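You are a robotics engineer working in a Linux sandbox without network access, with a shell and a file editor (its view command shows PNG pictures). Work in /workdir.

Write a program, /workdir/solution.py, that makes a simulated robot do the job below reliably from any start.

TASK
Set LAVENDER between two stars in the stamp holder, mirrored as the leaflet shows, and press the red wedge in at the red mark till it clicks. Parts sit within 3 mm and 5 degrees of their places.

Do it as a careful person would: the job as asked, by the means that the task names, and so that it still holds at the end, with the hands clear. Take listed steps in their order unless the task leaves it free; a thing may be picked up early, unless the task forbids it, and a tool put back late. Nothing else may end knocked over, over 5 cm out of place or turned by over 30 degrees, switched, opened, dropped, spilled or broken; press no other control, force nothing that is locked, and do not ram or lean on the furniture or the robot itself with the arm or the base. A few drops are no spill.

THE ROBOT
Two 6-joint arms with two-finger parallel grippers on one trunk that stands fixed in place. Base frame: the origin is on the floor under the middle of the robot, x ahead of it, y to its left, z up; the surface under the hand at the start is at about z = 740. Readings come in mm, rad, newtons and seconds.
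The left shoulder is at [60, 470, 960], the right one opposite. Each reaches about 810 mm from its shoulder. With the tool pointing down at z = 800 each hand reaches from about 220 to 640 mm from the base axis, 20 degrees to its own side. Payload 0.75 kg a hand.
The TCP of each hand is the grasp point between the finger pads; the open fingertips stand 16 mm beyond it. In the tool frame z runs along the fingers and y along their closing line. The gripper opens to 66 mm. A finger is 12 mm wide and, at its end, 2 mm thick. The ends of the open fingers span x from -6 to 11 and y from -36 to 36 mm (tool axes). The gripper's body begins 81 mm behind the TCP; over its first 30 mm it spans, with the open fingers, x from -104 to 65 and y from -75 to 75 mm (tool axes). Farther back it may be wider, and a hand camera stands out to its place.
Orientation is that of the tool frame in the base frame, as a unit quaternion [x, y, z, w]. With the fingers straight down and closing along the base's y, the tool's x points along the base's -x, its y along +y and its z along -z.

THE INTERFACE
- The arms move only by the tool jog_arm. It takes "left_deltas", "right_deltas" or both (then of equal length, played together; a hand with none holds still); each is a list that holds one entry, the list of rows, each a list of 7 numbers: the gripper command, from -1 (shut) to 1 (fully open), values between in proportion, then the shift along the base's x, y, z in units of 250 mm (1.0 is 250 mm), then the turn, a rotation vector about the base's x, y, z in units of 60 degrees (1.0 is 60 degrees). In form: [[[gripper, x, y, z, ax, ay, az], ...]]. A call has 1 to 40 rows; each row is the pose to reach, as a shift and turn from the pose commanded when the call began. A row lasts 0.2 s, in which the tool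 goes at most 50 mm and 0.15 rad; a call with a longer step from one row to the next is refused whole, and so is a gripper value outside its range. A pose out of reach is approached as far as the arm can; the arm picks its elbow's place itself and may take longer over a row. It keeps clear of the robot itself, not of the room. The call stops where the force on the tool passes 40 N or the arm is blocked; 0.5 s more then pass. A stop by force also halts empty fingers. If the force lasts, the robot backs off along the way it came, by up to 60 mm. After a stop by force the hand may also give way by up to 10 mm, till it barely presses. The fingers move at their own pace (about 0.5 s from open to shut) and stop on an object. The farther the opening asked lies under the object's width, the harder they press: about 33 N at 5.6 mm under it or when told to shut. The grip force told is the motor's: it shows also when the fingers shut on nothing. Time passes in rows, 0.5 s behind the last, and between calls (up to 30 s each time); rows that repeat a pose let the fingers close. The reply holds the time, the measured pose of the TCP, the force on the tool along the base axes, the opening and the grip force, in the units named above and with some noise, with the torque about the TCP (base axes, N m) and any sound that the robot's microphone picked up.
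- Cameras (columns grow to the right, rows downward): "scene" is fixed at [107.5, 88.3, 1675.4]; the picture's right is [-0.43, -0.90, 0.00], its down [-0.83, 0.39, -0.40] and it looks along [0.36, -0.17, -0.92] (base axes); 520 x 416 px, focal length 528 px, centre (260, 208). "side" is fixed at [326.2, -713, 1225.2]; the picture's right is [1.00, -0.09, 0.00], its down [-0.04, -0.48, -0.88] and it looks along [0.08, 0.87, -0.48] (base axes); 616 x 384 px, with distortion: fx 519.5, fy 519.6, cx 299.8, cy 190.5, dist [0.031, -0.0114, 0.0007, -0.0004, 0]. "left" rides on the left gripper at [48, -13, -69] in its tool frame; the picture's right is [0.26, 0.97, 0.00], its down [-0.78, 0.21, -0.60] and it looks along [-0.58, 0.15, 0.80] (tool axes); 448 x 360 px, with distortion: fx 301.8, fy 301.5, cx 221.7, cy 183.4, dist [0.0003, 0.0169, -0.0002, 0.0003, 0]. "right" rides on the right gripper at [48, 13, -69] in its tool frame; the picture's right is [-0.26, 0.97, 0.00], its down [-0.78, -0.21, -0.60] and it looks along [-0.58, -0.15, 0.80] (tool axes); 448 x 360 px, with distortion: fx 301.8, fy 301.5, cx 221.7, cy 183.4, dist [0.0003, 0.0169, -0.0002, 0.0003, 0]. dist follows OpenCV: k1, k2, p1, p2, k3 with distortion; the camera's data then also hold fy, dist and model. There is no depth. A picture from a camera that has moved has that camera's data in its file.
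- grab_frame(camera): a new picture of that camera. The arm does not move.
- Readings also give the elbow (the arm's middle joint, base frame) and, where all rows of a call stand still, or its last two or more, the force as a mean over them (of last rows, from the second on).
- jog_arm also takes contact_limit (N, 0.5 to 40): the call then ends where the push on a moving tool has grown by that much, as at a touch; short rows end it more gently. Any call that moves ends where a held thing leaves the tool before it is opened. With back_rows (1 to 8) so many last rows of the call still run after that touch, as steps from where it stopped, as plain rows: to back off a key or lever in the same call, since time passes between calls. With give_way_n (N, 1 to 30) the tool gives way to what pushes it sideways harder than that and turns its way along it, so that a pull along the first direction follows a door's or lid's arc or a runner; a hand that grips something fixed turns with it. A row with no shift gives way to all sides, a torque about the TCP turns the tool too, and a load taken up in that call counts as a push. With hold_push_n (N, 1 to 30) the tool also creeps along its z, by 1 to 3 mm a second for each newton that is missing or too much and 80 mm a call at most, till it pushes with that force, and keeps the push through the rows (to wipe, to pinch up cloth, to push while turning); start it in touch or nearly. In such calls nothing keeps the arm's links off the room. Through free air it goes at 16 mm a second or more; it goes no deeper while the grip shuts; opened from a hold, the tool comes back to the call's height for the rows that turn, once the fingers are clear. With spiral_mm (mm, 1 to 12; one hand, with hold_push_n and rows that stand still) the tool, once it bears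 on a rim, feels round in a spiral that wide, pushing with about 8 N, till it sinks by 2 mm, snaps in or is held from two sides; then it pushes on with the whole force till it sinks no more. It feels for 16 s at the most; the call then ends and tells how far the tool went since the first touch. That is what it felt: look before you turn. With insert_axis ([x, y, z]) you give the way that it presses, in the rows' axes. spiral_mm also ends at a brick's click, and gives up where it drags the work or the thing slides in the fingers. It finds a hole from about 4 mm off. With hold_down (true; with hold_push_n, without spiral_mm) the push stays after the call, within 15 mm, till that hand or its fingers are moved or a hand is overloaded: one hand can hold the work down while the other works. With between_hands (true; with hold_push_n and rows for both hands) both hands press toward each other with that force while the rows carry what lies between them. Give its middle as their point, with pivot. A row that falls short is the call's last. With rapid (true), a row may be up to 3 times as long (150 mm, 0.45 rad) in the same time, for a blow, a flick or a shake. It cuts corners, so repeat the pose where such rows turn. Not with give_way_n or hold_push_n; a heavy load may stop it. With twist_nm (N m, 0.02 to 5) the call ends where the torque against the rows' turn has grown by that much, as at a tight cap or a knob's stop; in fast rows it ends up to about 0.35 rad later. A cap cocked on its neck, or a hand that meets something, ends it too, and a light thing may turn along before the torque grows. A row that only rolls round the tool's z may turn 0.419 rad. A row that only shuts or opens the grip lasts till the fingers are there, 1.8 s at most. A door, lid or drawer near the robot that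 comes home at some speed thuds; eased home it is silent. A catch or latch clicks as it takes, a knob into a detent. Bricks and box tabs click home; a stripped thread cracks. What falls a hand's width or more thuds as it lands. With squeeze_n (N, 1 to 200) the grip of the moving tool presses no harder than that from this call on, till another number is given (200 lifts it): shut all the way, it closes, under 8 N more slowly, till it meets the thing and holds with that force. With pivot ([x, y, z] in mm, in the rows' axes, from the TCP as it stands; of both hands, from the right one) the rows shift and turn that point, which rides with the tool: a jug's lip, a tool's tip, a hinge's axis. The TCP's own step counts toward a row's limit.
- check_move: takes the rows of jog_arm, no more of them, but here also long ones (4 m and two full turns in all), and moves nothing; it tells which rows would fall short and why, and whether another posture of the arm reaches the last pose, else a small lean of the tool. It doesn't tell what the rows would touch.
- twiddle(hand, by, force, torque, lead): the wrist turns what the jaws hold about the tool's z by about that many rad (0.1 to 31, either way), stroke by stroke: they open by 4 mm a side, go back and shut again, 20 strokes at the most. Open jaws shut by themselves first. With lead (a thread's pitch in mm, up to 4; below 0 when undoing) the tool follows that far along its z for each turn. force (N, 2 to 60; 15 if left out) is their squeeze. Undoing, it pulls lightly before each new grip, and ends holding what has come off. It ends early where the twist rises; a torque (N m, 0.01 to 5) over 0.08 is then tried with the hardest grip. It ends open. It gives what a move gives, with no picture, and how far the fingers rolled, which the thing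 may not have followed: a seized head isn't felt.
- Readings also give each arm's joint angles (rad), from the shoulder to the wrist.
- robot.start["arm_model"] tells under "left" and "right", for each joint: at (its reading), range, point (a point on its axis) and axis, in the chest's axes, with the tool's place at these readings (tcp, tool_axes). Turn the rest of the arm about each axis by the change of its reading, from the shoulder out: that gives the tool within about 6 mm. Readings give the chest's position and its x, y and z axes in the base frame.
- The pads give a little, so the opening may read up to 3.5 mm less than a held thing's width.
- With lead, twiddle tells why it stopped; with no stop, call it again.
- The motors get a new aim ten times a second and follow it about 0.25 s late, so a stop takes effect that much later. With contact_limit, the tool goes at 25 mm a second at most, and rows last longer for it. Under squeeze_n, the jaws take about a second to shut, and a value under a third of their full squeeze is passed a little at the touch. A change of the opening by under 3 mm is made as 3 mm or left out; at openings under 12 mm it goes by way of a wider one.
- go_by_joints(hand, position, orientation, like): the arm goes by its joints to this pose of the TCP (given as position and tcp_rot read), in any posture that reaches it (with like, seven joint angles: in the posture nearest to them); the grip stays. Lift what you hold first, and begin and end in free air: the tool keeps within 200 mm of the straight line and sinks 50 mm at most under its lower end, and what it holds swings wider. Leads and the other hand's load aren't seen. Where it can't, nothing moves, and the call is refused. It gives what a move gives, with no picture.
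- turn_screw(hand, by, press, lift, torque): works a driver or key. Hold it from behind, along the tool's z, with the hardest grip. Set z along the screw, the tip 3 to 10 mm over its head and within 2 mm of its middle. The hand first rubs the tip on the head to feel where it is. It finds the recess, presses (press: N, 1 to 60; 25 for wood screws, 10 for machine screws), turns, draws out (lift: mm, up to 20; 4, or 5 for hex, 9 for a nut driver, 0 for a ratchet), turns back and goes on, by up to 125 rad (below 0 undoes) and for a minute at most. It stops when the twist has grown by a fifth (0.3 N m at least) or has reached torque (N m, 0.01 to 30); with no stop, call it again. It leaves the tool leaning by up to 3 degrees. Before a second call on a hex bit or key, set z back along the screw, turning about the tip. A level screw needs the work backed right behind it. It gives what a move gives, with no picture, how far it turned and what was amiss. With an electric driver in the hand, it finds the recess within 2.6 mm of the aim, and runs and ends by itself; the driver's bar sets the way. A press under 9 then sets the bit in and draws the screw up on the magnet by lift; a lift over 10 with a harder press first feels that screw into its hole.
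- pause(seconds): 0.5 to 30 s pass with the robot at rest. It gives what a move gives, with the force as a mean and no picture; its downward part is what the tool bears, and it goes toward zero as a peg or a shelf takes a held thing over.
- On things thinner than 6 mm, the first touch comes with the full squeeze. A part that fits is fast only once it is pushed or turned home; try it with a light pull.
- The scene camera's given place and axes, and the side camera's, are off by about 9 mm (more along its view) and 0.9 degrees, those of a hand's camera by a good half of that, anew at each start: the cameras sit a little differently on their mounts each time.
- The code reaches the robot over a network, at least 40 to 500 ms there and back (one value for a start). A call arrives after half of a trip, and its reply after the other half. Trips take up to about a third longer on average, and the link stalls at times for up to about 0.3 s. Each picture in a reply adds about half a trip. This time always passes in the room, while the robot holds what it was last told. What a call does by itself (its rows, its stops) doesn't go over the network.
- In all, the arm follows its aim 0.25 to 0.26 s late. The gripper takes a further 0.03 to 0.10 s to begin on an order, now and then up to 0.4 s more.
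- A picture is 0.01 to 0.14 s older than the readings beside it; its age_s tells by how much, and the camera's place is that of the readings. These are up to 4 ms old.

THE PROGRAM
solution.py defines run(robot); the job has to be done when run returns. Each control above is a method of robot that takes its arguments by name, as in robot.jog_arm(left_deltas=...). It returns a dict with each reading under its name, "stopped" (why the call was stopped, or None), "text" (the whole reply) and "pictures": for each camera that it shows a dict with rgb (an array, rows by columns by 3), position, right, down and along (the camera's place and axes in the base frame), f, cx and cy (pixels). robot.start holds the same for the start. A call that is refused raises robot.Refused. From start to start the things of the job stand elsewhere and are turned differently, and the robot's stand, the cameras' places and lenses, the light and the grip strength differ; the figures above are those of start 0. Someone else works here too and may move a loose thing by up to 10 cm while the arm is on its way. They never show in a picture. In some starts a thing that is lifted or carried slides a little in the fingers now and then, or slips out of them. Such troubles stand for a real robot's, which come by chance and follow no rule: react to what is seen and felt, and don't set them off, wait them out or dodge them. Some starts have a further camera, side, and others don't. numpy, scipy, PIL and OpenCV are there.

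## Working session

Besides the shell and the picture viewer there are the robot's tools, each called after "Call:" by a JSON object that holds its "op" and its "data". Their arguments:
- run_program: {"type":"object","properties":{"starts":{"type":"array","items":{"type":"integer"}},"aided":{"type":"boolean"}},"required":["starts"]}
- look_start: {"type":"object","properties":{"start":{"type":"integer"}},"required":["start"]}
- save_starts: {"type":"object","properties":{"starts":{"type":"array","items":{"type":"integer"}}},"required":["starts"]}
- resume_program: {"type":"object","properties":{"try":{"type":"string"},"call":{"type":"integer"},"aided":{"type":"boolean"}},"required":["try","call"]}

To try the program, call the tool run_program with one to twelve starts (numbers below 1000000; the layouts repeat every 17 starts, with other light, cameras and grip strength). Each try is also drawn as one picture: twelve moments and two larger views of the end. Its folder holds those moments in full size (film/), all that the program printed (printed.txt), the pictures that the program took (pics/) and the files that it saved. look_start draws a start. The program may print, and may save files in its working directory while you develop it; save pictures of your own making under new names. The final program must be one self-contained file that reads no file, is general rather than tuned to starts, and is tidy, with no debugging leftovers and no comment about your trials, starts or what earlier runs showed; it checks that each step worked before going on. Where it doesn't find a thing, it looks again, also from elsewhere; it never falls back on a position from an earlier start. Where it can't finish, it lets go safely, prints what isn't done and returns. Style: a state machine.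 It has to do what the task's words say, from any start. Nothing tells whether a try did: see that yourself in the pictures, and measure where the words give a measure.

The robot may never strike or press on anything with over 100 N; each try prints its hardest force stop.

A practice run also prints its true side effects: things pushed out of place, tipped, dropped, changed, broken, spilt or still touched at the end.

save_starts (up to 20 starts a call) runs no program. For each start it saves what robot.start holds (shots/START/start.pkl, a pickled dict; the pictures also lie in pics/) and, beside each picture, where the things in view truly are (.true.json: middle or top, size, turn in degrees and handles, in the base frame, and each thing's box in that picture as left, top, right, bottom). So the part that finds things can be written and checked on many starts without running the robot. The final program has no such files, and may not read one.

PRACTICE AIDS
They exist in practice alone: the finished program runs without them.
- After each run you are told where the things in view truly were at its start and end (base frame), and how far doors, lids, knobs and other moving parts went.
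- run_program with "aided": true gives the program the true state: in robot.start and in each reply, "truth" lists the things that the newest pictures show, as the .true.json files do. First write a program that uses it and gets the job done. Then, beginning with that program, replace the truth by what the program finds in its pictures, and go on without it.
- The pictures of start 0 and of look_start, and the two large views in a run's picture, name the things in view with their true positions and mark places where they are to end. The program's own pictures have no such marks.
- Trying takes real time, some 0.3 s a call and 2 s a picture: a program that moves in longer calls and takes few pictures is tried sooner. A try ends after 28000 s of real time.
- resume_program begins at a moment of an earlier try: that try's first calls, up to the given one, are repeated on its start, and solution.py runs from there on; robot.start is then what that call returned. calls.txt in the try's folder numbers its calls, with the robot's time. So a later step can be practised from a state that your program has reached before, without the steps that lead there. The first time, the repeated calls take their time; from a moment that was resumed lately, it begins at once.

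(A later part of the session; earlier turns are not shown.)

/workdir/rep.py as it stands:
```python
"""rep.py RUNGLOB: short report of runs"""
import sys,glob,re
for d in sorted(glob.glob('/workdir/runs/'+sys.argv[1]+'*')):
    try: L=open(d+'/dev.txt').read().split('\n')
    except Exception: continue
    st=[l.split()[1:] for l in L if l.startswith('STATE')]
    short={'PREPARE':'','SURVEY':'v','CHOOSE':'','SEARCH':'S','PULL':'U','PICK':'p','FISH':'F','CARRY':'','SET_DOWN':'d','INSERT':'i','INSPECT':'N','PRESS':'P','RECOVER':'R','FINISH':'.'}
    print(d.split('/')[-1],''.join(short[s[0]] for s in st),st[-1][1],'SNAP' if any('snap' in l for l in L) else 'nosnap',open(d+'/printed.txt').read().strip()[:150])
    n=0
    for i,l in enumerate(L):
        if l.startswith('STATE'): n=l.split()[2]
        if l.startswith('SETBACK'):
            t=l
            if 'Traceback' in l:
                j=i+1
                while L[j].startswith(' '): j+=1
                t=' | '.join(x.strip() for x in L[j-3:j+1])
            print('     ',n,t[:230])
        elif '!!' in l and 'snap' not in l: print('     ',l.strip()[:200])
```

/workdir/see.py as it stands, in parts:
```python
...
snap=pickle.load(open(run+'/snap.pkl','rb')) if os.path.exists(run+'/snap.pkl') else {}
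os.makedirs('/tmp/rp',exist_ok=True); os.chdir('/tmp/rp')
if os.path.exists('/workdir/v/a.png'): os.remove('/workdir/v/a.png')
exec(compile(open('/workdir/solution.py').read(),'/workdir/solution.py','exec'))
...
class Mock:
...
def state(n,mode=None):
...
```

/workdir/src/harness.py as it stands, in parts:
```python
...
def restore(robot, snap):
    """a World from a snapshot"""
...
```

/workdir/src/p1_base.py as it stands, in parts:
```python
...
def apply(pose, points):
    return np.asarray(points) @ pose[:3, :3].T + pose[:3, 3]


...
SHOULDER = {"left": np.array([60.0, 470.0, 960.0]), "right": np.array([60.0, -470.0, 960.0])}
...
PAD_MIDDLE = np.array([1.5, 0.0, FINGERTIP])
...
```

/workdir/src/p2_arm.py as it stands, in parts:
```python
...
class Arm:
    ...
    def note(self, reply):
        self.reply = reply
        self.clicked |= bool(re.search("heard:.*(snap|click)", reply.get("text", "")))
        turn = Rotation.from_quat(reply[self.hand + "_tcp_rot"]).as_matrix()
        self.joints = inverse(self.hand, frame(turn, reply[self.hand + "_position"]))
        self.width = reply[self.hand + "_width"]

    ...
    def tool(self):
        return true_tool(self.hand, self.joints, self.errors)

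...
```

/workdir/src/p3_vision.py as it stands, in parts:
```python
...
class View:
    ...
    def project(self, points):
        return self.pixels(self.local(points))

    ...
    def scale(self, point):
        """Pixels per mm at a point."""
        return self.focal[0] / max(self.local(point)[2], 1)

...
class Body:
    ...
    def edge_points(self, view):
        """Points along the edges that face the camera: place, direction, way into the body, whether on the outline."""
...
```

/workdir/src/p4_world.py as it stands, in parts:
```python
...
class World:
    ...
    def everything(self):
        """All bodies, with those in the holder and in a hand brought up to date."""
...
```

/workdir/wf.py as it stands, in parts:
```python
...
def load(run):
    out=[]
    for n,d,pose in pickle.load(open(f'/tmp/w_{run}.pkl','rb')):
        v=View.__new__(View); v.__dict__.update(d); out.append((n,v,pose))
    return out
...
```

Call:
{"op": "run_program", "data": {"starts": [6,24,25,27,31,33,19,22]}}

```text
start 6: the program ran to its end; ended at 891 s after 506 calls; force stops 0; side effects: none; picture: runs/020_start6/film.png
truly, at the start (base frame, mm): stamp holder middle [521.0, 127.0, 757.0], turned -87.0 degrees; star block middle [438.0, 235.0, 754.0], turned 102.0 degrees; letter r block middle [584.0, 19.0, 754.0], turned 6.0 degrees; letter e block middle [602.0, 63.0, 754.0], turned 120.0 degrees; letter d block middle [438.0, 377.0, 754.0], turned 132.0 degrees; letter n block middle [398.0, 104.0, 754.0], turned 75.0 degrees; letter e block middle [581.0, 233.0, 754.0], turned 91.0 degrees; letter v block middle [367.0, 144.0, 754.0], turned 137.0 degrees; letter a block middle [349.0, 309.0, 754.0], turned 74.0 degrees; letter l block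 middle [598.0, -38.0, 754.0], turned -16.0 degrees; star block middle [587.0, 323.0, 754.0], turned -168.0 degrees; locking wedge middle [456.0, 30.0, 746.0], turned 118.0 degrees; letter p block middle [445.0, 200.0, 754.0], turned -81.0 degrees; letter m block middle [450.0, 295.0, 754.0], turned -173.0 degrees; letter t block middle [450.0, -95.0, 754.0], turned 2.0 degrees
truly, at the end (base frame, mm): stamp holder middle [516.0, 128.0, 757.0], turned -87.0 degrees; star block middle [520.0, 63.0, 776.0], turned 93.0 degrees; letter r block middle [513.0, 191.0, 776.0], turned -87.0 degrees; letter e block middle [516.0, 127.0, 776.0], turned -87.0 degrees; letter d block middle [515.0, 159.0, 776.0], turned -87.0 degrees; letter n block middle [515.0, 143.0, 776.0], turned -87.0 degrees; letter e block middle [514.0, 175.0, 776.0], turned -87.0 degrees; letter v block middle [517.0, 111.0, 776.0], turned -87.0 degrees; letter a block middle [518.0, 95.0, 776.0], turned -87.0 degrees; letter l block middle [519.0, 79.0, 776.0], turned -87.0 degrees; star block middle [512.0, 207.0, 776.0], turned -87.0 degrees; locking wedge middle [521.0, 48.0, 779.0], turned 93.0 degrees

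start 24: the program ran to its end; ended at 962 s after 519 calls; force stops 0; side effects: none; picture: runs/020_start24/film.png
truly, at the start (base frame, mm): stamp holder middle [518.0, 110.0, 757.0], turned -90.0 degrees; star block middle [583.0, 185.0, 754.0], turned 41.0 degrees; letter r block middle [564.0, -243.0, 754.0], turned 62.0 degrees; letter e block middle [642.0, 167.0, 754.0], turned -123.0 degrees; letter d block middle [311.0, 12.0, 754.0], turned 38.0 degrees; letter n block middle [623.0, -120.0, 754.0], turned -149.0 degrees; letter e block middle [456.0, 37.0, 754.0], turned 16.0 degrees; letter v block middle [420.0, 303.0, 754.0], turned -39.0 degrees; letter a block middle [740.0, 355.0, 754.0], turned -101.0 degrees; letter l block middle [447.0, -197.0, 754.0], turned 44.0 degrees; star block middle [395.0, 186.0, 754.0], turned -175.0 degrees; locking wedge middle [533.0, -46.0, 746.0], turned 25.0 degrees; letter m block middle [450.0, 245.0, 754.0], turned -173.0 degrees; letter p block middle [445.0, 150.0, 754.0], turned -81.0 degrees; letter t block middle [450.0, -145.0, 754.0], turned 2.0 degrees
truly, at the end (base frame, mm): stamp holder middle [513.0, 110.0, 757.0], turned -89.0 degrees; star block middle [514.0, 45.0, 776.0], turned -89.0 degrees; letter r block middle [512.0, 173.0, 776.0], turned -89.0 degrees; letter e block middle [513.0, 109.0, 776.0], turned -89.0 degrees; letter d block middle [512.0, 141.0, 776.0], turned -89.0 degrees; letter n block middle [513.0, 125.0, 776.0], turned -89.0 degrees; letter e block middle [512.0, 157.0, 776.0], turned -89.0 degrees; letter v block middle [513.0, 93.0, 776.0], turned -89.0 degrees; letter a block middle [514.0, 77.0, 776.0], turned -89.0 degrees; letter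 l block middle [514.0, 61.0, 776.0], turned -89.0 degrees; star block middle [512.0, 189.0, 776.0], turned 91.0 degrees; locking wedge middle [514.0, 30.0, 779.0], turned -89.0 degrees

start 25: the program ran to its end; ended at 758 s after 427 calls; force stops 0; side effects: none; picture: runs/020_start25/film.png
truly, at the start (base frame, mm): stamp holder middle [514.0, 112.0, 757.0], turned -88.0 degrees; star block middle [670.0, 388.0, 754.0], turned 140.0 degrees; letter r block middle [545.0, 315.0, 754.0], turned -168.0 degrees; letter e block middle [358.0, 109.0, 754.0], turned 118.0 degrees; letter d block middle [591.0, 384.0, 754.0], turned 38.0 degrees; letter n block middle [449.0, 253.0, 754.0], turned -90.0 degrees; letter e block middle [589.0, 134.0, 754.0], turned -46.0 degrees; letter v block middle [386.0, 337.0, 754.0], turned -142.0 degrees; letter a block middle [438.0, 68.0, 754.0], turned 72.0 degrees; letter l block middle [305.0, -50.0, 754.0], turned -114.0 degrees; star block middle [613.0, 232.0, 754.0], turned 88.0 degrees; locking wedge middle [375.0, 35.0, 746.0], turned -67.0 degrees; letter p block middle [445.0, 200.0, 754.0], turned -81.0 degrees; letter m block middle [450.0, 295.0, 754.0], turned -173.0 degrees; letter t block middle [450.0, -95.0, 754.0], turned 2.0 degrees
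truly, at the end (base frame, mm): stamp holder middle [510.0, 113.0, 757.0], turned -88.0 degrees; star block middle [508.0, 191.0, 776.0], turned -88.0 degrees; letter r block middle [508.0, 176.0, 776.0], turned -88.0 degrees; letter e block middle [509.0, 160.0, 776.0], turned -88.0 degrees; letter d block middle [509.0, 144.0, 776.0], turned -88.0 degrees; letter n block middle [509.0, 128.0, 776.0], turned 92.0 degrees; letter e block middle [510.0, 112.0, 776.0], turned -88.0 degrees; letter v block middle [510.0, 96.0, 776.0], turned -88.0 degrees; letter a block middle [511.0, 80.0, 776.0], turned -88.0 degrees; letter l block middle [511.0, 64.0, 776.0], turned -88.0 degrees; star block middle [512.0, 48.0, 776.0], turned 92.0 degrees; locking wedge middle [512.0, 32.0, 779.0], turned -88.0 degrees

start 27: the program ran to its end; ended at 1055 s after 601 calls; force stops 0; side effects: none; picture: runs/020_start27/film.png
truly, at the start (base frame, mm): stamp holder middle [530.0, 180.0, 757.0], turned -90.0 degrees; star block middle [507.0, 452.0, 754.0], turned 112.0 degrees; letter r block middle [451.0, -152.0, 754.0], turned 13.0 degrees; letter e block middle [503.0, -81.0, 754.0], turned 114.0 degrees; letter d block middle [403.0, 328.0, 754.0], turned 79.0 degrees; letter n block middle [531.0, 13.0, 754.0], turned 44.0 degrees; letter e block middle [356.0, 145.0, 754.0], turned -28.0 degrees; letter v block middle [587.0, 111.0, 754.0], turned -123.0 degrees; letter a block middle [418.0, 136.0, 754.0], turned 136.0 degrees; letter l block middle [423.0, 8.0, 754.0], turned 121.0 degrees; star block middle [475.0, 300.0, 754.0], turned -103.0 degrees; locking wedge middle [454.0, 196.0, 746.0], turned 178.0 degrees; letter t block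 middle [450.0, -45.0, 754.0], turned 2.0 degrees; letter p block middle [445.0, 250.0, 754.0], turned -81.0 degrees; letter m block middle [450.0, 345.0, 754.0], turned -173.0 degrees; stamp leaflet middle [752.0, 133.0, 873.0], turned -97.0 degrees
truly, at the end (base frame, mm): stamp holder middle [522.0, 181.0, 757.0], turned -90.0 degrees; star block middle [521.0, 260.0, 776.0], turned -90.0 degrees; letter r block middle [521.0, 244.0, 776.0], turned -90.0 degrees; letter e block middle [521.0, 180.0, 776.0], turned -90.0 degrees; letter d block middle [521.0, 212.0, 776.0], turned -90.0 degrees; letter n block middle [521.0, 196.0, 776.0], turned -90.0 degrees; letter e block middle [521.0, 228.0, 776.0], turned -90.0 degrees; letter v block middle [522.0, 164.0, 776.0], turned -90.0 degrees; letter a block middle [522.0, 148.0, 776.0], turned -90.0 degrees; letter l block middle [522.0, 132.0, 776.0], turned -90.0 degrees; star block middle [522.0, 115.0, 776.0], turned -90.0 degrees; locking wedge middle [522.0, 100.0, 779.0], turned 90.0 degrees

start 31: the program ran to its end; ended at 884 s after 507 calls; force stops 0; side effects: none; picture: runs/020_start31/film.png
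truly, at the start (base frame, mm): stamp holder middle [530.0, 130.0, 757.0], turned -90.0 degrees; star block middle [501.0, 353.0, 754.0], turned 95.0 degrees; letter r block middle [389.0, 105.0, 754.0], turned 87.0 degrees; letter e block middle [619.0, 153.0, 754.0], turned -85.0 degrees; letter d block middle [382.0, -30.0, 754.0], turned 1.0 degrees; letter n block middle [421.0, -174.0, 754.0], turned 36.0 degrees; letter e block middle [472.0, 144.0, 754.0], turned 73.0 degrees; letter v block middle [400.0, 352.0, 754.0], turned -17.0 degrees; letter a block middle [546.0, 472.0, 754.0], turned -173.0 degrees; letter l block middle [285.0, 8.0, 754.0], turned 117.0 degrees; star block middle [595.0, 277.0, 754.0], turned 44.0 degrees; locking wedge middle [441.0, 23.0, 746.0], turned -38.0 degrees; letter t block middle [450.0, -95.0, 754.0], turned 2.0 degrees; letter p block middle [445.0, 200.0, 754.0], turned -81.0 degrees; letter m block middle [450.0, 295.0, 754.0], turned -173.0 degrees
truly, at the end (base frame, mm): stamp holder middle [522.0, 131.0, 757.0], turned -91.0 degrees; star block middle [524.0, 210.0, 776.0], turned -91.0 degrees; letter r block middle [523.0, 194.0, 776.0], turned -91.0 degrees; letter e block middle [522.0, 130.0, 776.0], turned -91.0 degrees; letter d block middle [522.0, 162.0, 776.0], turned -91.0 degrees; letter n block middle [522.0, 146.0, 776.0], turned -91.0 degrees; letter e block middle [523.0, 178.0, 776.0], turned -91.0 degrees; letter v block middle [522.0, 114.0, 776.0], turned -91.0 degrees; letter a block middle [522.0, 98.0, 776.0], turned -91.0 degrees; letter l block middle [521.0, 82.0, 776.0], turned -90.0 degrees; star block middle [522.0, 65.0, 776.0], turned -91.0 degrees; locking wedge middle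 [521.0, 51.0, 779.0], turned -91.0 degrees

start 33: the program ran to its end; ended at 1006 s after 525 calls; force stops 0; side effects: none; picture: runs/020_start33/film.png
truly, at the start (base frame, mm): stamp holder middle [536.0, 136.0, 757.0], turned -84.0 degrees; star block middle [342.0, 130.0, 754.0], turned 60.0 degrees; letter r block middle [547.0, -133.0, 754.0], turned -132.0 degrees; letter e block middle [427.0, 44.0, 754.0], turned 68.0 degrees; letter d block middle [601.0, 282.0, 754.0], turned -159.0 degrees; letter n block middle [616.0, -64.0, 754.0], turned -50.0 degrees; letter e block middle [474.0, -25.0, 754.0], turned 122.0 degrees; letter v block middle [620.0, 152.0, 754.0], turned 150.0 degrees; letter a block middle [604.0, 221.0, 754.0], turned -161.0 degrees; letter l block middle [437.0, 87.0, 754.0], turned -153.0 degrees; star block middle [471.0, 132.0, 754.0], turned -49.0 degrees; locking wedge middle [391.0, 231.0, 746.0], turned 94.0 degrees; letter t block middle [450.0, -95.0, 754.0], turned 2.0 degrees; letter p block middle [445.0, 200.0, 754.0], turned -81.0 degrees; letter m block middle [450.0, 295.0, 754.0], turned -173.0 degrees
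truly, at the end (base frame, mm): stamp holder middle [532.0, 137.0, 757.0], turned -84.0 degrees; star block middle [524.0, 215.0, 776.0], turned -84.0 degrees; letter r block middle [526.0, 199.0, 776.0], turned -84.0 degrees; letter e block middle [527.0, 183.0, 776.0], turned -84.0 degrees; letter d block middle [529.0, 168.0, 776.0], turned -84.0 degrees; letter n block middle [530.0, 152.0, 776.0], turned -84.0 degrees; letter e block middle [532.0, 136.0, 776.0], turned -84.0 degrees; letter v block middle [534.0, 120.0, 776.0], turned -84.0 degrees; letter a block middle [536.0, 104.0, 776.0], turned -84.0 degrees; letter l block middle [537.0, 88.0, 776.0], turned -84.0 degrees; star block middle [539.0, 72.0, 776.0], turned -84.0 degrees; locking wedge middle [541.0, 57.0, 779.0], turned 96.0 degrees

start 19: the program ran to its end; ended at 880 s after 509 calls; force stops 0; side effects: none; picture: runs/020_start19/film.png
truly, at the start (base frame, mm): stamp holder middle [509.0, 70.0, 757.0], turned -93.0 degrees; star block middle [575.0, -86.0, 754.0], turned -164.0 degrees; letter r block middle [484.0, -69.0, 754.0], turned 93.0 degrees; letter e block middle [452.0, -112.0, 754.0], turned -31.0 degrees; letter d block middle [617.0, 137.0, 754.0], turned -88.0 degrees; letter n block middle [377.0, 107.0, 754.0], turned -53.0 degrees; letter e block middle [533.0, -235.0, 754.0], turned 142.0 degrees; letter v block middle [489.0, 269.0, 754.0], turned -72.0 degrees; letter a block middle [358.0, 205.0, 754.0], turned 53.0 degrees; letter l block middle [599.0, -177.0, 754.0], turned -3.0 degrees; star block middle [360.0, 264.0, 754.0], turned -78.0 degrees; locking wedge middle [332.0, -14.0, 746.0], turned -178.0 degrees; letter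 t block middle [450.0, -195.0, 754.0], turned 2.0 degrees; letter p block middle [445.0, 100.0, 754.0], turned -81.0 degrees; letter m block middle [450.0, 195.0, 754.0], turned -173.0 degrees
truly, at the end (base frame, mm): stamp holder middle [504.0, 71.0, 757.0], turned -92.0 degrees; star block middle [501.0, 6.0, 776.0], turned -92.0 degrees; letter r block middle [506.0, 134.0, 776.0], turned -92.0 degrees; letter e block middle [504.0, 70.0, 776.0], turned -92.0 degrees; letter d block middle [505.0, 102.0, 776.0], turned -92.0 degrees; letter n block middle [504.0, 86.0, 776.0], turned 88.0 degrees; letter e block middle [506.0, 118.0, 776.0], turned -92.0 degrees; letter v block middle [503.0, 54.0, 776.0], turned -92.0 degrees; letter a block middle [502.0, 38.0, 776.0], turned -92.0 degrees; letter l block middle [502.0, 22.0, 776.0], turned -92.0 degrees; star block middle [507.0, 150.0, 776.0], turned 88.0 degrees; locking wedge middle [501.0, -10.0, 779.0], turned -92.0 degrees

start 22: the program ran to its end; ended at 1001 s after 535 calls; force stops 0; side effects: none; picture: runs/020_start22/film.png
truly, at the start (base frame, mm): stamp holder middle [530.0, 130.0, 757.0], turned -90.0 degrees; star block middle [443.0, 138.0, 754.0], turned -88.0 degrees; letter r block middle [654.0, -144.0, 754.0], turned -167.0 degrees; letter e block middle [529.0, -26.0, 754.0], turned 27.0 degrees; letter d block middle [527.0, 281.0, 754.0], turned -139.0 degrees; letter n block middle [496.0, -129.0, 754.0], turned -146.0 degrees; letter e block middle [440.0, -145.0, 754.0], turned 99.0 degrees; letter v block middle [608.0, 257.0, 754.0], turned 84.0 degrees; letter a block middle [517.0, 357.0, 754.0], turned -48.0 degrees; letter l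 block middle [538.0, -81.0, 754.0], turned 13.0 degrees; star block middle [456.0, 84.0, 754.0], turned -11.0 degrees; locking wedge middle [453.0, 12.0, 746.0], turned -15.0 degrees; letter t block middle [450.0, -95.0, 754.0], turned 2.0 degrees; letter p block middle [445.0, 200.0, 754.0], turned -81.0 degrees; letter m block middle [450.0, 295.0, 754.0], turned -173.0 degrees
truly, at the end (base frame, mm): stamp holder middle [523.0, 132.0, 757.0], turned -90.0 degrees; star block middle [523.0, 211.0, 776.0], turned 90.0 degrees; letter r block middle [523.0, 195.0, 776.0], turned -90.0 degrees; letter e block middle [523.0, 130.0, 776.0], turned -90.0 degrees; letter d block middle [523.0, 163.0, 776.0], turned -90.0 degrees; letter n block middle [523.0, 146.0, 776.0], turned -90.0 degrees; letter e block middle [522.0, 179.0, 776.0], turned -90.0 degrees; letter v block middle [523.0, 114.0, 776.0], turned -90.0 degrees; letter a block middle [523.0, 98.0, 776.0], turned -90.0 degrees; letter l block middle [523.0, 82.0, 776.0], turned -90.0 degrees; star block middle [523.0, 66.0, 776.0], turned -90.0 degrees; locking wedge middle [523.0, 51.0, 779.0], turned 90.0 degrees
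```

```bash
cd /workdir && python3 rep.py 020 && grep -h "   wall " runs/020_*/dev.txt | cut -c1-120 | awk 'NR%5==0' | head -20;  for d in runs/020_*; do echo $d; grep -E "^   (touch|press)" $d/dev.txt | cut -c1-140; done
```

```text
020_start19 vpipdpipdpipdpipipipipipdpipiNpdpiP. 507 SNAP 
020_start22 vpipdpipdpipipdpipdpipipipdpipiNpdpiP. 533 SNAP 
020_start24 vpipdpipipipdpipdpipipdpipdpipiNpiNP. 517 SNAP 
020_start25 vpipipipipipippipipipiNpdpiNP. 425 SNAP 
020_start27 vpipdpipipipdpipdpiSNpdpipipipiNpdpdpiPRNPRNP. 599 SNAP 
      529 SETBACK the wedge didn't click
      557 SETBACK the wedge didn't click
020_start31 vpipipipipdpipipipipipiNpdpiNPRNPRNP. 505 SNAP 
      435 SETBACK the wedge didn't click
      465 SETBACK the wedge didn't click
020_start33 vpipdpipipipdpipdpipdpipdpipipiNpdpiP. 523 SNAP 
020_start6 vpiSNpdpipipipipdpipipipdpipiNpdpiP. 504 SNAP 
   wall bottom [-7.3 -0.1 -0.8] turn [12.5 -0.  -0.2] F [9.0, -6.7, -2.5]
   wall bottom [73.1  0.3 -0.5] turn [12.3  0.3 -0.3] F [7.7, 6.3, -3.0]
   wall bottom [-24.3  -0.4  -0.2] turn [12.3  0.1  0.1] F [8.2, -4.8, -2.2]
   wall bottom [55.4  0.2 -1. ] turn [12.3  0.1  0.5] F [9.1, -6.1, -2.2]
   wall bottom [-38.7  -1.   -0.2] turn [11.9 -0.1  0.2] F [7.5, -3.8, -2.2]
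   wall bottom [40.7 -0.1 -0.6] turn [12.3 -0.3  0.1] F [8.5, -6.6, -3.4]
   wall bottom [-53.7  -0.6  -0.2] turn [12.4 -0.   0.4] F [8.2, -4.8, -2.3]
   wall bottom [23.7 -0.6 -0.2] turn [12.  -0.1  0. ] F [7.8, -4.7, -2.3]
   wall bottom [-70.5  -0.5  -0.6] turn [12.4 -0.1  0.1] F [6.7, -2.9, -3.2]
   wall bottom [ 9.  -1.3  0.4] turn [12.4 -0.3  0.1] F [8.7, -4.4, -3.3]
   wall bottom [79.1 -2.1 -0.2] turn [12.3 -0.1  0.2] F [6.5, -5.0, -1.8]
   wall bottom [-7.4 -0.3 -0.5] turn [12.4  0.   0.1] F [8.6, -6.5, -3.0]
   wall bottom [70.6 -0.9 -1.2] turn [11.8  0.1  0.1] F [10.2, -7.3, -1.9]
   wall bottom [-22.3  -0.5  -0.2] turn [12.2  0.1  0.2] F [9.6, -6.5, -2.7]
   wall bottom [56.3 -0.3 -0.6] turn [12.3 -0.1  0.3] F [9.8, -6.7, -3.7]
   wall bottom [-38.4  -0.3  -1.6] turn [12.4 -0.1 -0. ] F [8.1, -4.1, -3.7]
   wall bottom [40.8  0.1 -0.7] turn [12.1 -0.1  0.6] F [9.3, -5.9, -3.3]
runs/020_start19
   touch right 503 [-1.16  0.43  0.79] [0.7, -0.4, 2.8]
   press 8 [-2.07 -0.12  0.19] [2.6, 3.2, 6.9] False
   press 15 [-0.96 -0.48 -0.94] [3.3, 1.3, 12.7] True
runs/020_start22
   touch left 529 [1.14 0.21 0.49] [-0.9, 1.7, 3.7]
   press 8 [-0.26 -0.21 -0.55] [0.4, 1.2, 8.7] False
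   press 15 [-0.36 -1.41 -0.96] [-0.5, -0.6, 13.6] True
runs/020_start24
   touch left 513 [0.5  0.42 0.42] [1.3, -1.2, 3.3]
   press 8 [ 0.19 -0.19 -0.07] [3.9, -5.1, 9.0] False
   press 15 [-1.55 -1.47 -1.33] [3.1, -1.8, 12.0] True
runs/020_start25
   touch left 421 [ 1.47 -0.07  0.27] [-3.5, 2.3, 2.6]
   press 8 [ 0.26 -0.14 -0.23] [-0.3, -0.5, 8.3] False
   press 15 [-1.24  0.19 -1.54] [0.1, -0.3, 12.8] True
runs/020_start27
   touch left 538 [-0.22 -0.04  1.05] [-2.0, 1.4, 3.6]
   press 8 [-1.04 -0.73  0.55] [1.8, -0.7, 7.8] False
   press 15 [-1.86 -1.62 -0.15] [-1.3, 1.7, 12.9] False
   press 21 [-3.17 -1.18 -0.23] [-1.5, 2.7, 18.5] False
   press 27 [-4.28  0.04 -0.82] [-3.6, 3.4, 24.4] False
   press 33 [-5.08  0.26 -1.01] [-5.1, 4.8, 31.2] False
   touch left 567 [0.68 1.95 1.29] [1.9, -1.1, 3.7]
   press 8 [-1.92  1.67  0.5 ] [5.0, -3.6, 8.2] False
   press 15 [-3.14  1.28 -0.  ] [0.7, -0.4, 12.9] False
   press 21 [-4.66  0.1  -0.79] [4.0, -2.2, 19.2] False
   press 27 [-5.38  0.13 -0.98] [-1.0, 0.9, 25.3] False
   touch left 595 [0.66 2.74 1.16] [3.0, -1.1, 6.9]
   press 8 [-0.16  1.35  0.97] [1.8, -0.2, 8.8] False
   press 15 [-2.17  0.57 -0.32] [6.6, -5.3, 12.1] True
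runs/020_start31
   touch left 445 [-0.28  0.29  0.25] [-6.5, 6.2, 4.6]
   press 8 [-1.63 -1.29  0.13] [-6.9, 5.7, 8.0] False
   press 15 [-2.05 -1.55 -0.3 ] [2.1, -1.4, 13.2] False
   press 21 [-2.1  -0.9  -0.76] [3.7, -2.1, 20.4] False
   press 27 [-3.64 -0.38 -1.  ] [-4.3, 5.0, 25.1] False
   press 33 [-5.07  0.13 -1.64] [-6.9, 9.7, 30.1] False
   touch left 474 [-0.75  0.07  0.47] [-2.9, 2.1, 4.9]
   press 8 [-2.5  -0.62  0.04] [-1.1, 2.2, 8.5] False
   press 15 [-3.89 -1.44 -0.94] [-4.8, 6.2, 15.0] False
   press 21 [-5.21 -0.34 -1.48] [-3.9, 5.1, 20.3] False
   touch left 501 [0.24 0.61 0.59] [0.0, -0.6, 3.2]
   press 8 [-0.22 -0.53  0.06] [-1.7, 0.8, 7.3] False
   press 15 [-0.96 -1.18 -1.39] [-0.7, 1.4, 13.0] True
runs/020_start33
   touch left 519 [0.5  1.07 0.75] [-0.9, -0.3, 3.3]
   press 8 [-0.2   1.25 -0.1 ] [3.8, -4.3, 9.2] False
   press 15 [-1.32  0.76 -0.95] [4.7, -5.4, 14.4] True
runs/020_start6
   touch left 500 [1.5  1.06 0.83] [2.5, -2.3, 6.3]
   press 8 [0.34 0.23 0.33] [4.6, -4.6, 9.3] False
   press 15 [-0.72 -0.82 -0.76] [4.0, -3.4, 11.5] True
```

View /workdir/runs/020_start27/film.png

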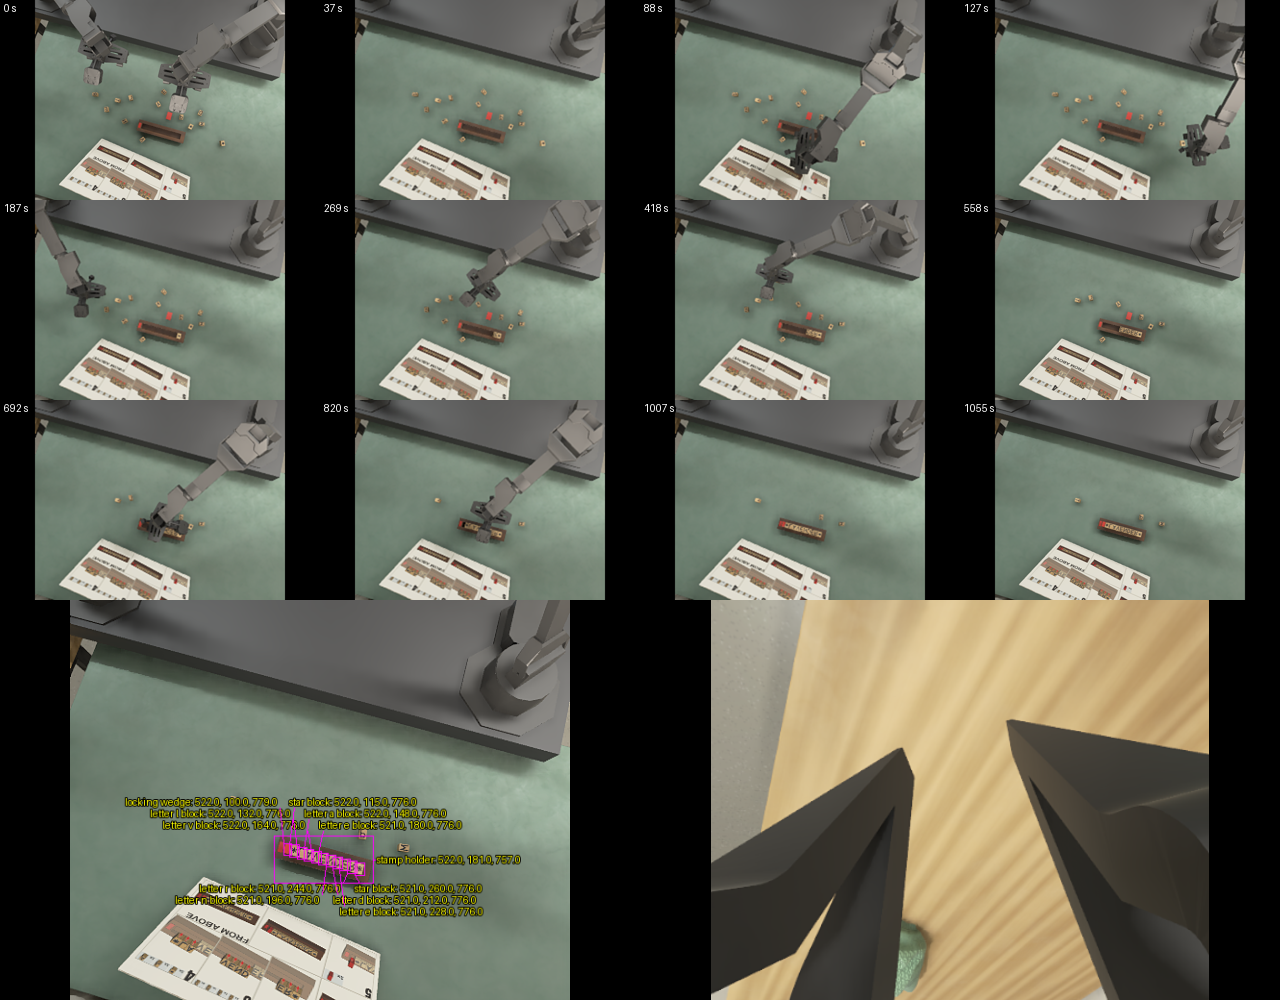

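```bash
cd /workdir && cat > pr.py <<'EOF'
"""pr.py RUNS: geometry of the presses"""
import sys,re
runs=sys.argv[1:]
sys.argv=['x','017_start0']
exec(open('/workdir/see.py').read())
for run in sorted(sum((glob.glob('/workdir/runs/'+a+'*') for a in runs),[])):
    L=open(run+'/dev.txt').read().split('\n')
    if not any(l.startswith('   touch') for l in L): continue
    log=pickle.load(open(run+'/log.pkl','rb')); snap=pickle.load(open(run+'/snap.pkl','rb'))
    for i,l in enumerate(L):
        if l.startswith('   touch'):
            hand,n=l.split()[1],int(l.split()[2]); k=max(m for m in snap if m<n)
            w=restore(Mock(k),snap[k][1]); a=w.arms[hand]; a.note(log[n-1][2])
            T=inv(w.holder.pose)@a.tool()
            P=[x for x in L[i+1:i+16] if x.startswith('   press') or x.startswith('   touch')]
            P=P[:next((j for j,x in enumerate(P) if x.startswith('   touch')),len(P))]
            ok=P and P[-1].split()[-1] in('1','True')
            sh=apply(inv(w.holder.pose),SHOULDER[hand])-T[:3,3]
            print(run.split('/')[-1],n,hand,'OK ' if ok else 'no ',len(P),'z',T[:3,2].round(2),'x',T[:3,0].round(2),'pad',apply(T,PAD_MIDDLE).round(1),'wedge',w.row[-1].seat[0,3].round(1),'star',w.row[-2].seat[0,3].round(1),'sh',sh[:2].round(),'q',a.joints[1:5].round(2))
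EOF
python3 pr.py 017 019 020; grep -n -A22 "^   in " runs/020_start31/dev.txt | tail -60 | cut -c1-150 | head -40
```

```text
017_start1 388 left OK  2 z [-0.2   0.06 -0.98] x [-0.93  0.29  0.21] pad [74.   0.  39.9] wedge 79.0 star 66.0 sh [145. 534.] q [ 0.87  1.04 -0.24  1.23]
017_start11 530 left OK  2 z [ 0.09 -0.37 -0.92] x [ 0.21 -0.9   0.38] pad [81.3 -4.5 41.2] wedge 79.0 star 66.0 sh [-486.  373.] q [ 0.92  0.99 -0.32  0.98]
017_start12 459 left OK  3 z [-0.21 -0.06 -0.98] x [-0.94 -0.26  0.22] pad [74.1 -2.4 40.5] wedge 79.0 star 65.2 sh [328. 489.] q [ 0.86  1.05 -0.11  1.02]
017_start15 509 right OK  2 z [ 0.06  0.2  -0.98] x [0.28 0.94 0.21] pad [78.4  4.9 40.1] wedge 79.0 star 65.2 sh [ 382. -436.] q [ 0.9   0.98 -0.18  1.12]
017_start9 514 right OK  2 z [-0.41  0.3  -0.86] x [-0.7   0.5   0.51] pad [75.   3.6 40.9] wedge 79.0 star 66.0 sh [ 409. -522.] q [0.94 0.98 0.26 0.76]
019_start0 486 right OK  2 z [ 0.06  0.37 -0.93] x [0.14 0.91 0.38] pad [79.4  4.4 40.5] wedge 79.0 star 66.8 sh [ 308. -528.] q [ 0.92  0.98 -0.26  0.98]
019_start2 552 left no  5 z [ 0.36  0.12 -0.92] x [0.88 0.28 0.38] pad [82.7  1.6 40.7] wedge 79.0 star 65.5 sh [-433. -457.] q [ 1.04  0.74 -0.16  1.03]
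019_start2 578 left OK  2 z [ 0.36  0.12 -0.93] x [0.88 0.29 0.38] pad [82.7  2.5 40.7] wedge 79.0 star 67.0 sh [-433. -458.] q [ 1.05  0.73 -0.15  1.03]
019_start26 539 right OK  2 z [-0.07  0.38 -0.92] x [-0.16  0.91  0.38] pad [77.9  4.6 41.8] wedge 79.0 star 65.8 sh [ 395. -488.] q [ 1.03  0.75 -0.24  1.07]
019_start3 463 right OK  3 z [ 0.01  0.38 -0.92] x [0.04 0.92 0.38] pad [78.4  4.8 41. ] wedge 79.0 star 65.8 sh [ 378. -478.] q [ 0.98  0.86 -0.33  1.05]
019_start4 557 left OK  2 z [ 0.34  0.17 -0.93] x [0.82 0.43 0.38] pad [83.2  1.6 41. ] wedge 79.0 star 65.2 sh [-456. -436.] q [ 0.92  0.98 -0.18  0.84]
020_start19 503 right OK  2 z [-0.15  0.48 -0.86] x [-0.26  0.83  0.5 ] pad [76.8  3.8 41.8] wedge 79.0 star 65.5 sh [ 466. -427.] q [ 0.9   1.07 -0.4   0.78]
020_start22 529 left OK  2 z [ 0.1   0.37 -0.92] x [0.25 0.89 0.38] pad [81.2  3.9 41. ] wedge 79.0 star 66.2 sh [-414. -463.] q [0.91 0.99 0.26 0.94]
020_start24 513 left OK  2 z [ 0.1   0.36 -0.93] x [0.25 0.89 0.38] pad [80.6  4.  41. ] wedge 79.0 star 66.2 sh [-440. -443.] q [0.92 0.98 0.25 0.9 ]
020_start25 421 left OK  2 z [ 0.37  0.08 -0.93] x [0.9  0.2  0.38] pad [84.1  0.7 40.8] wedge 79.0 star 65.5 sh [-437. -438.] q [ 0.94  0.95 -0.27  0.95]
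020_start27 538 left no  5 z [ 0.18  0.11 -0.98] x [0.84 0.49 0.21] pad [82.2  2.  40.9] wedge 79.0 star 65.5 sh [-382. -459.] q [ 0.86  1.05 -0.11  1.03]
020_start27 567 left no  4 z [ 0.18  0.11 -0.98] x [0.84 0.49 0.21] pad [83.1  4.  41.1] wedge 79.0 star 66.2 sh [-382. -461.] q [ 0.87  1.04 -0.11  1.04]
020_start27 595 left OK  2 z [ 0.18  0.11 -0.98] x [0.84 0.49 0.22] pad [83.1  4.9 41. ] wedge 79.0 star 66.2 sh [-382. -462.] q [ 0.87  1.04 -0.11  1.03]
020_start31 445 left no  5 z [ 0.06  0.2  -0.98] x [0.24 0.95 0.21] pad [79.8  4.1 40.1] wedge 79.0 star 65.2 sh [-403. -445.] q [1.02 0.75 0.16 1.15]
020_start31 474 left no  3 z [ 0.05  0.2  -0.98] x [0.25 0.95 0.21] pad [79.1  3.8 40.3] wedge 79.0 star 67.0 sh [-402. -445.] q [1.02 0.74 0.17 1.16]
020_start31 501 left OK  2 z [ 0.06  0.2  -0.98] x [0.25 0.95 0.21] pad [80.3  4.4 40.4] wedge 79.0 star 66.8 sh [-403. -445.] q [1.02 0.76 0.16 1.14]
020_start33 519 left OK  2 z [ 0.13  0.35 -0.93] x [0.34 0.86 0.38] pad [80.8  4.6 41.3] wedge 79.0 star 66.0 sh [-456. -429.] q [0.96 0.92 0.3  0.96]
020_start6 500 left OK  2 z [ 0.11  0.37 -0.92] x [0.28 0.88 0.38] pad [81.6  4.7 41.4] wedge 79.0 star 65.8 sh [-448. -442.] q [0.9  1.03 0.28 0.88]
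264-  look 342 left corr [0.5 0.9 0.9] [-0.1 -0.2  0.2] sup H0.7 P1.0 *1.0 n 6
265-  look 345 left corr [ 0.1  0.2 -0. ] [-0.  0.  0.] sup H0.4 *1.0 n 6
266-   pick miss [ 1.24 -0.28  1.43]
267-   held first [1.96 1.  ] best [1.96 1.   0.26]
268-  look 350 left corr [-0.  -0.1 -0. ] [-0. -0. -0.] sup H0.4 n 5
269-STATE CARRY 351
270-STATE INSERT 351
271-   held first [2.13 1.21] best [2.13 1.21 0.21]
272-  look 354 left corr [-0.7 -0.8 -0.7] [ 0.2  0.2 -0.3] sup H1.0 W0.8 n 5
273-    bottom [72.6  2.6 28.5] turn [11.9 -0.2 -0.6] F [1.7, -0.6, 2.1]
274-   held first [2.07 1.15] best [2.07 1.15 0.21]
275-  look 357 left corr [ 0.1 -0.1 -0.2] [ 0.  -0.   0.1] sup H1.0 W1.0 n 5
--
278:   in 11.5 bottom [ 71.1  -1.3 -12.5] turn [-0.   0.3 -0.2] F [-10.0, 8.3, 0.7]
279-   slid bottom [ 64.9  -1.5 -12. ] turn [-0.2 -0.1 -0.4] F [10.1, -9.7, -3.3]
280-   eased bottom [ 65.4  -1.6 -12.4] turn [-0.2 -0.   0.2] F [-10.2, 7.2, 1.2]
281-  look 366 left corr [0.5 0.  0.3] [-0.1  0.2  0.1] sup H1.0 W1.0 P0.9 n 5
282-   holder moved [-0.82 -0.11  0.    0.    0.   -0.44]
283-   row L 0.98 at 49.2 -0.25
284-   row * 0.98 at 65.5 -0.25
285-STATE CHOOSE 367
286-STATE INSPECT 367
287-  look 370 left corr [0.6 0.3 0. ] [ 0.1 -0.2  0. ] sup H1.0 T1.0 W1.0 P1.0 n 5
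288-   row E 0.97 at -46.8 0.25
289-   row D 0.95 at -30.8 -0.25
290-   row N 0.97 at -14.8 0.0
291-   row E 0.98 at 1.2 0.0
292-   row V 0.98 at 17.2 -0.25
293-   row A 0.98 at 33.2 -0.25
294-   row L 0.98 at 49.2 -0.25
295-   row * 0.98 at 65.0 -0.25
296-  look 374 left corr [-1.1 -0.   0.6] [0.  0.  0.1] sup H1.0 P1.0 M1.0 n 5
297-   row * 0.97 at -79.0 0.25
298-   row R 0.96 at -62.5 0.0
299-   inspected 10 views 2 strays []
300-STATE CHOOSE 375
--
334:   in 11.5 bottom [ 79.6   0.3 -11.4] turn [ 0.1 -0.   0. ] F [-8.8, -5.9, 3.9]
335-  look 424 right corr [-0.7 -0.3 -0.2] [0. 0. 0.] sup H1.0 P1.0 n 4
336-   holder moved [-0.1  -0.23  0.    0.    0.   -0.12]
```

```bash
cd /workdir && sed -n '/STATE PRESS/,$p' runs/020_start31/dev.txt | grep -v "   row [A-Z*] " | cut -c1-130; cat > wz.py <<'EOF'
"""wz.py RUN:call ...: zoom on the row's last thing"""
import sys
items=[a.split(':') for a in sys.argv[1:] if ':' in a]
sys.argv=['x',items[0][0]]
exec(open('/workdir/see.py').read())
ims=[]
for r,n in items:
    n=int(n); run=glob.glob('/workdir/runs/'+r)[0]; log=pickle.load(open(run+'/log.pkl','rb')); snap=pickle.load(open(run+'/snap.pkl','rb'))
    w,v=state(n); w.everything(); b=w.row[-1]; k=max(2,round(7/v.scale(b.position)))
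    base=cv2.resize(v.rgb[...,::-1].astype(np.uint8),None,fx=k,fy=k,interpolation=cv2.INTER_CUBIC)
    c=(v.project(b.position)*k).astype(int)+200
    P,_,_,_=b.edge_points(v)
    for p in v.project(apply(b.pose,P)): cv2.circle(base,tuple(((p+.5)*k).astype(int)),1,(255,255,0),-1)
    base=np.pad(base,((200,200),(200,200),(0,0)))
    im=base[c[1]-190:c[1]+190,c[0]-190:c[0]+190].copy(); cv2.putText(im,f'{r} {n}',(5,18),0,.55,(255,255,255),1); ims.append(im)
while len(ims)%3: ims.append(ims[0]*0)
cv2.imwrite('/workdir/v/a.png',np.vstack([np.hstack(ims[i:i+3]) for i in range(0,len(ims),3)]))
EOF
```

```text
STATE PRESS 435
  look 438 left corr [ 0.9  0.3 -0.7] [-0.1 -0.   0.1] sup H1.0 T1.0 n 4
  look 441 left corr [-0.1 -0.2  0.1] [-0.1  0.   0. ] sup H1.0 T1.0 n 4
   touch left 445 [-0.28  0.29  0.25] [-6.5, 6.2, 4.6]
   press 8 [-1.63 -1.29  0.13] [-6.9, 5.7, 8.0] False
   press 15 [-2.05 -1.55 -0.3 ] [2.1, -1.4, 13.2] False
   press 21 [-2.1  -0.9  -0.76] [3.7, -2.1, 20.4] False
   press 27 [-3.64 -0.38 -1.  ] [-4.3, 5.0, 25.1] False
   press 33 [-5.07  0.13 -1.64] [-6.9, 9.7, 30.1] False
SETBACK the wedge didn't click
STATE RECOVER 452
  scan 456 n 4 -> 4
STATE CHOOSE 457
STATE INSPECT 457
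  look 460 left corr [ 0.8 -0.3  0.2] [ 0.1  0.1 -0.1] sup H1.0 T1.0 P1.0 n 4
   row wedge 0.94
  look 464 left corr [-1.4  0.4  0.4] [ 0.1 -0.   0. ] sup H1.0 P1.0 M1.0 n 4
   inspected 11 views 2 strays []
STATE CHOOSE 465
STATE PRESS 465
  look 468 left corr [ 0.8  0.  -0.9] [-0.1 -0.   0. ] sup H1.0 T1.0 n 4
  look 471 left corr [-0.2 -0.   0.3] [-0.1  0.1 -0. ] sup H1.0 T1.0 n 4
   touch left 474 [-0.75  0.07  0.47] [-2.9, 2.1, 4.9]
   press 8 [-2.5  -0.62  0.04] [-1.1, 2.2, 8.5] False
   press 15 [-3.89 -1.44 -0.94] [-4.8, 6.2, 15.0] False
   press 21 [-5.21 -0.34 -1.48] [-3.9, 5.1, 20.3] False
SETBACK the wedge didn't click
STATE RECOVER 479
  scan 483 n 4 -> 4
STATE CHOOSE 484
STATE INSPECT 484
  look 487 left corr [ 0.7 -0.4  0.5] [ 0.1  0.  -0. ] sup H1.0 T1.0 P1.0 n 4
   row wedge 0.95
  look 491 left corr [-1.5  0.2  0.2] [ 0.  -0.1  0. ] sup H1.0 P1.0 M1.0 n 4
   inspected 11 views 2 strays []
STATE CHOOSE 492
STATE PRESS 492
  look 495 left corr [ 0.8  0.3 -0.8] [-0.1  0.   0.1] sup H1.0 T1.0 n 4
  look 498 left corr [0.  0.  0.1] [-0.   0.  -0.1] sup H1.0 T1.0 n 4
   touch left 501 [0.24 0.61 0.59] [0.0, -0.6, 3.2]
   press 8 [-0.22 -0.53  0.06] [-1.7, 0.8, 7.3] False
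   !! call 502 None ['heard: snap']
   press 15 [-0.96 -1.18 -1.39] [-0.7, 1.4, 13.0] True
STATE FINISH 505
  scan 507 n 4 -> 4
```

```bash
cd /workdir && grep -n "look" runs/020_start27/dev.txt | tail -12 | cut -c1-60; python3 wz.py 020_start31:438 020_start31:441 020_start31:460 020_start31:468 020_start31:471 020_start31:487 020_start31:495 020_start31:498 020_start31:424
```

```text
406:  look 520 left corr [ 0.1 -0.  -0.5] [0.1 0.1 0. ] sup 
411:  look 528 left corr [-1.4 -0.1  0.8] [-0.2  0.2  0.2] s
417:  look 531 left corr [ 0.2  0.2 -0.2] [-0.1  0.  -0. ] s
418:  look 535 left corr [-0.1  0.1  0. ] [-0.  0. -0.] sup 
430:  look 553 left corr [-0.1  0.3 -0. ] [-0.  -0.1 -0.1] s
440:  look 556 left corr [ 0.2 -0.5  0. ] [-0.1  0.1  0. ] s
446:  look 560 left corr [-0.  -0.   0.1] [0.1 0.  0.1] sup 
447:  look 564 left corr [ 0.1  0.1 -0.1] [ 0.  0. -0.] sup 
458:  look 581 left corr [-0.2  0.3 -0.4] [-0.1 -0.2 -0.1] s
468:  look 584 left corr [-0.2 -0.1  0.3] [-0.1  0.2 -0. ] s
474:  look 588 left corr [0.2 0.  0.2] [0.2 0.  0.1] sup H1.
475:  look 592 left corr [-0.1  0.1  0.1] [-0. -0. -0.] sup 
```

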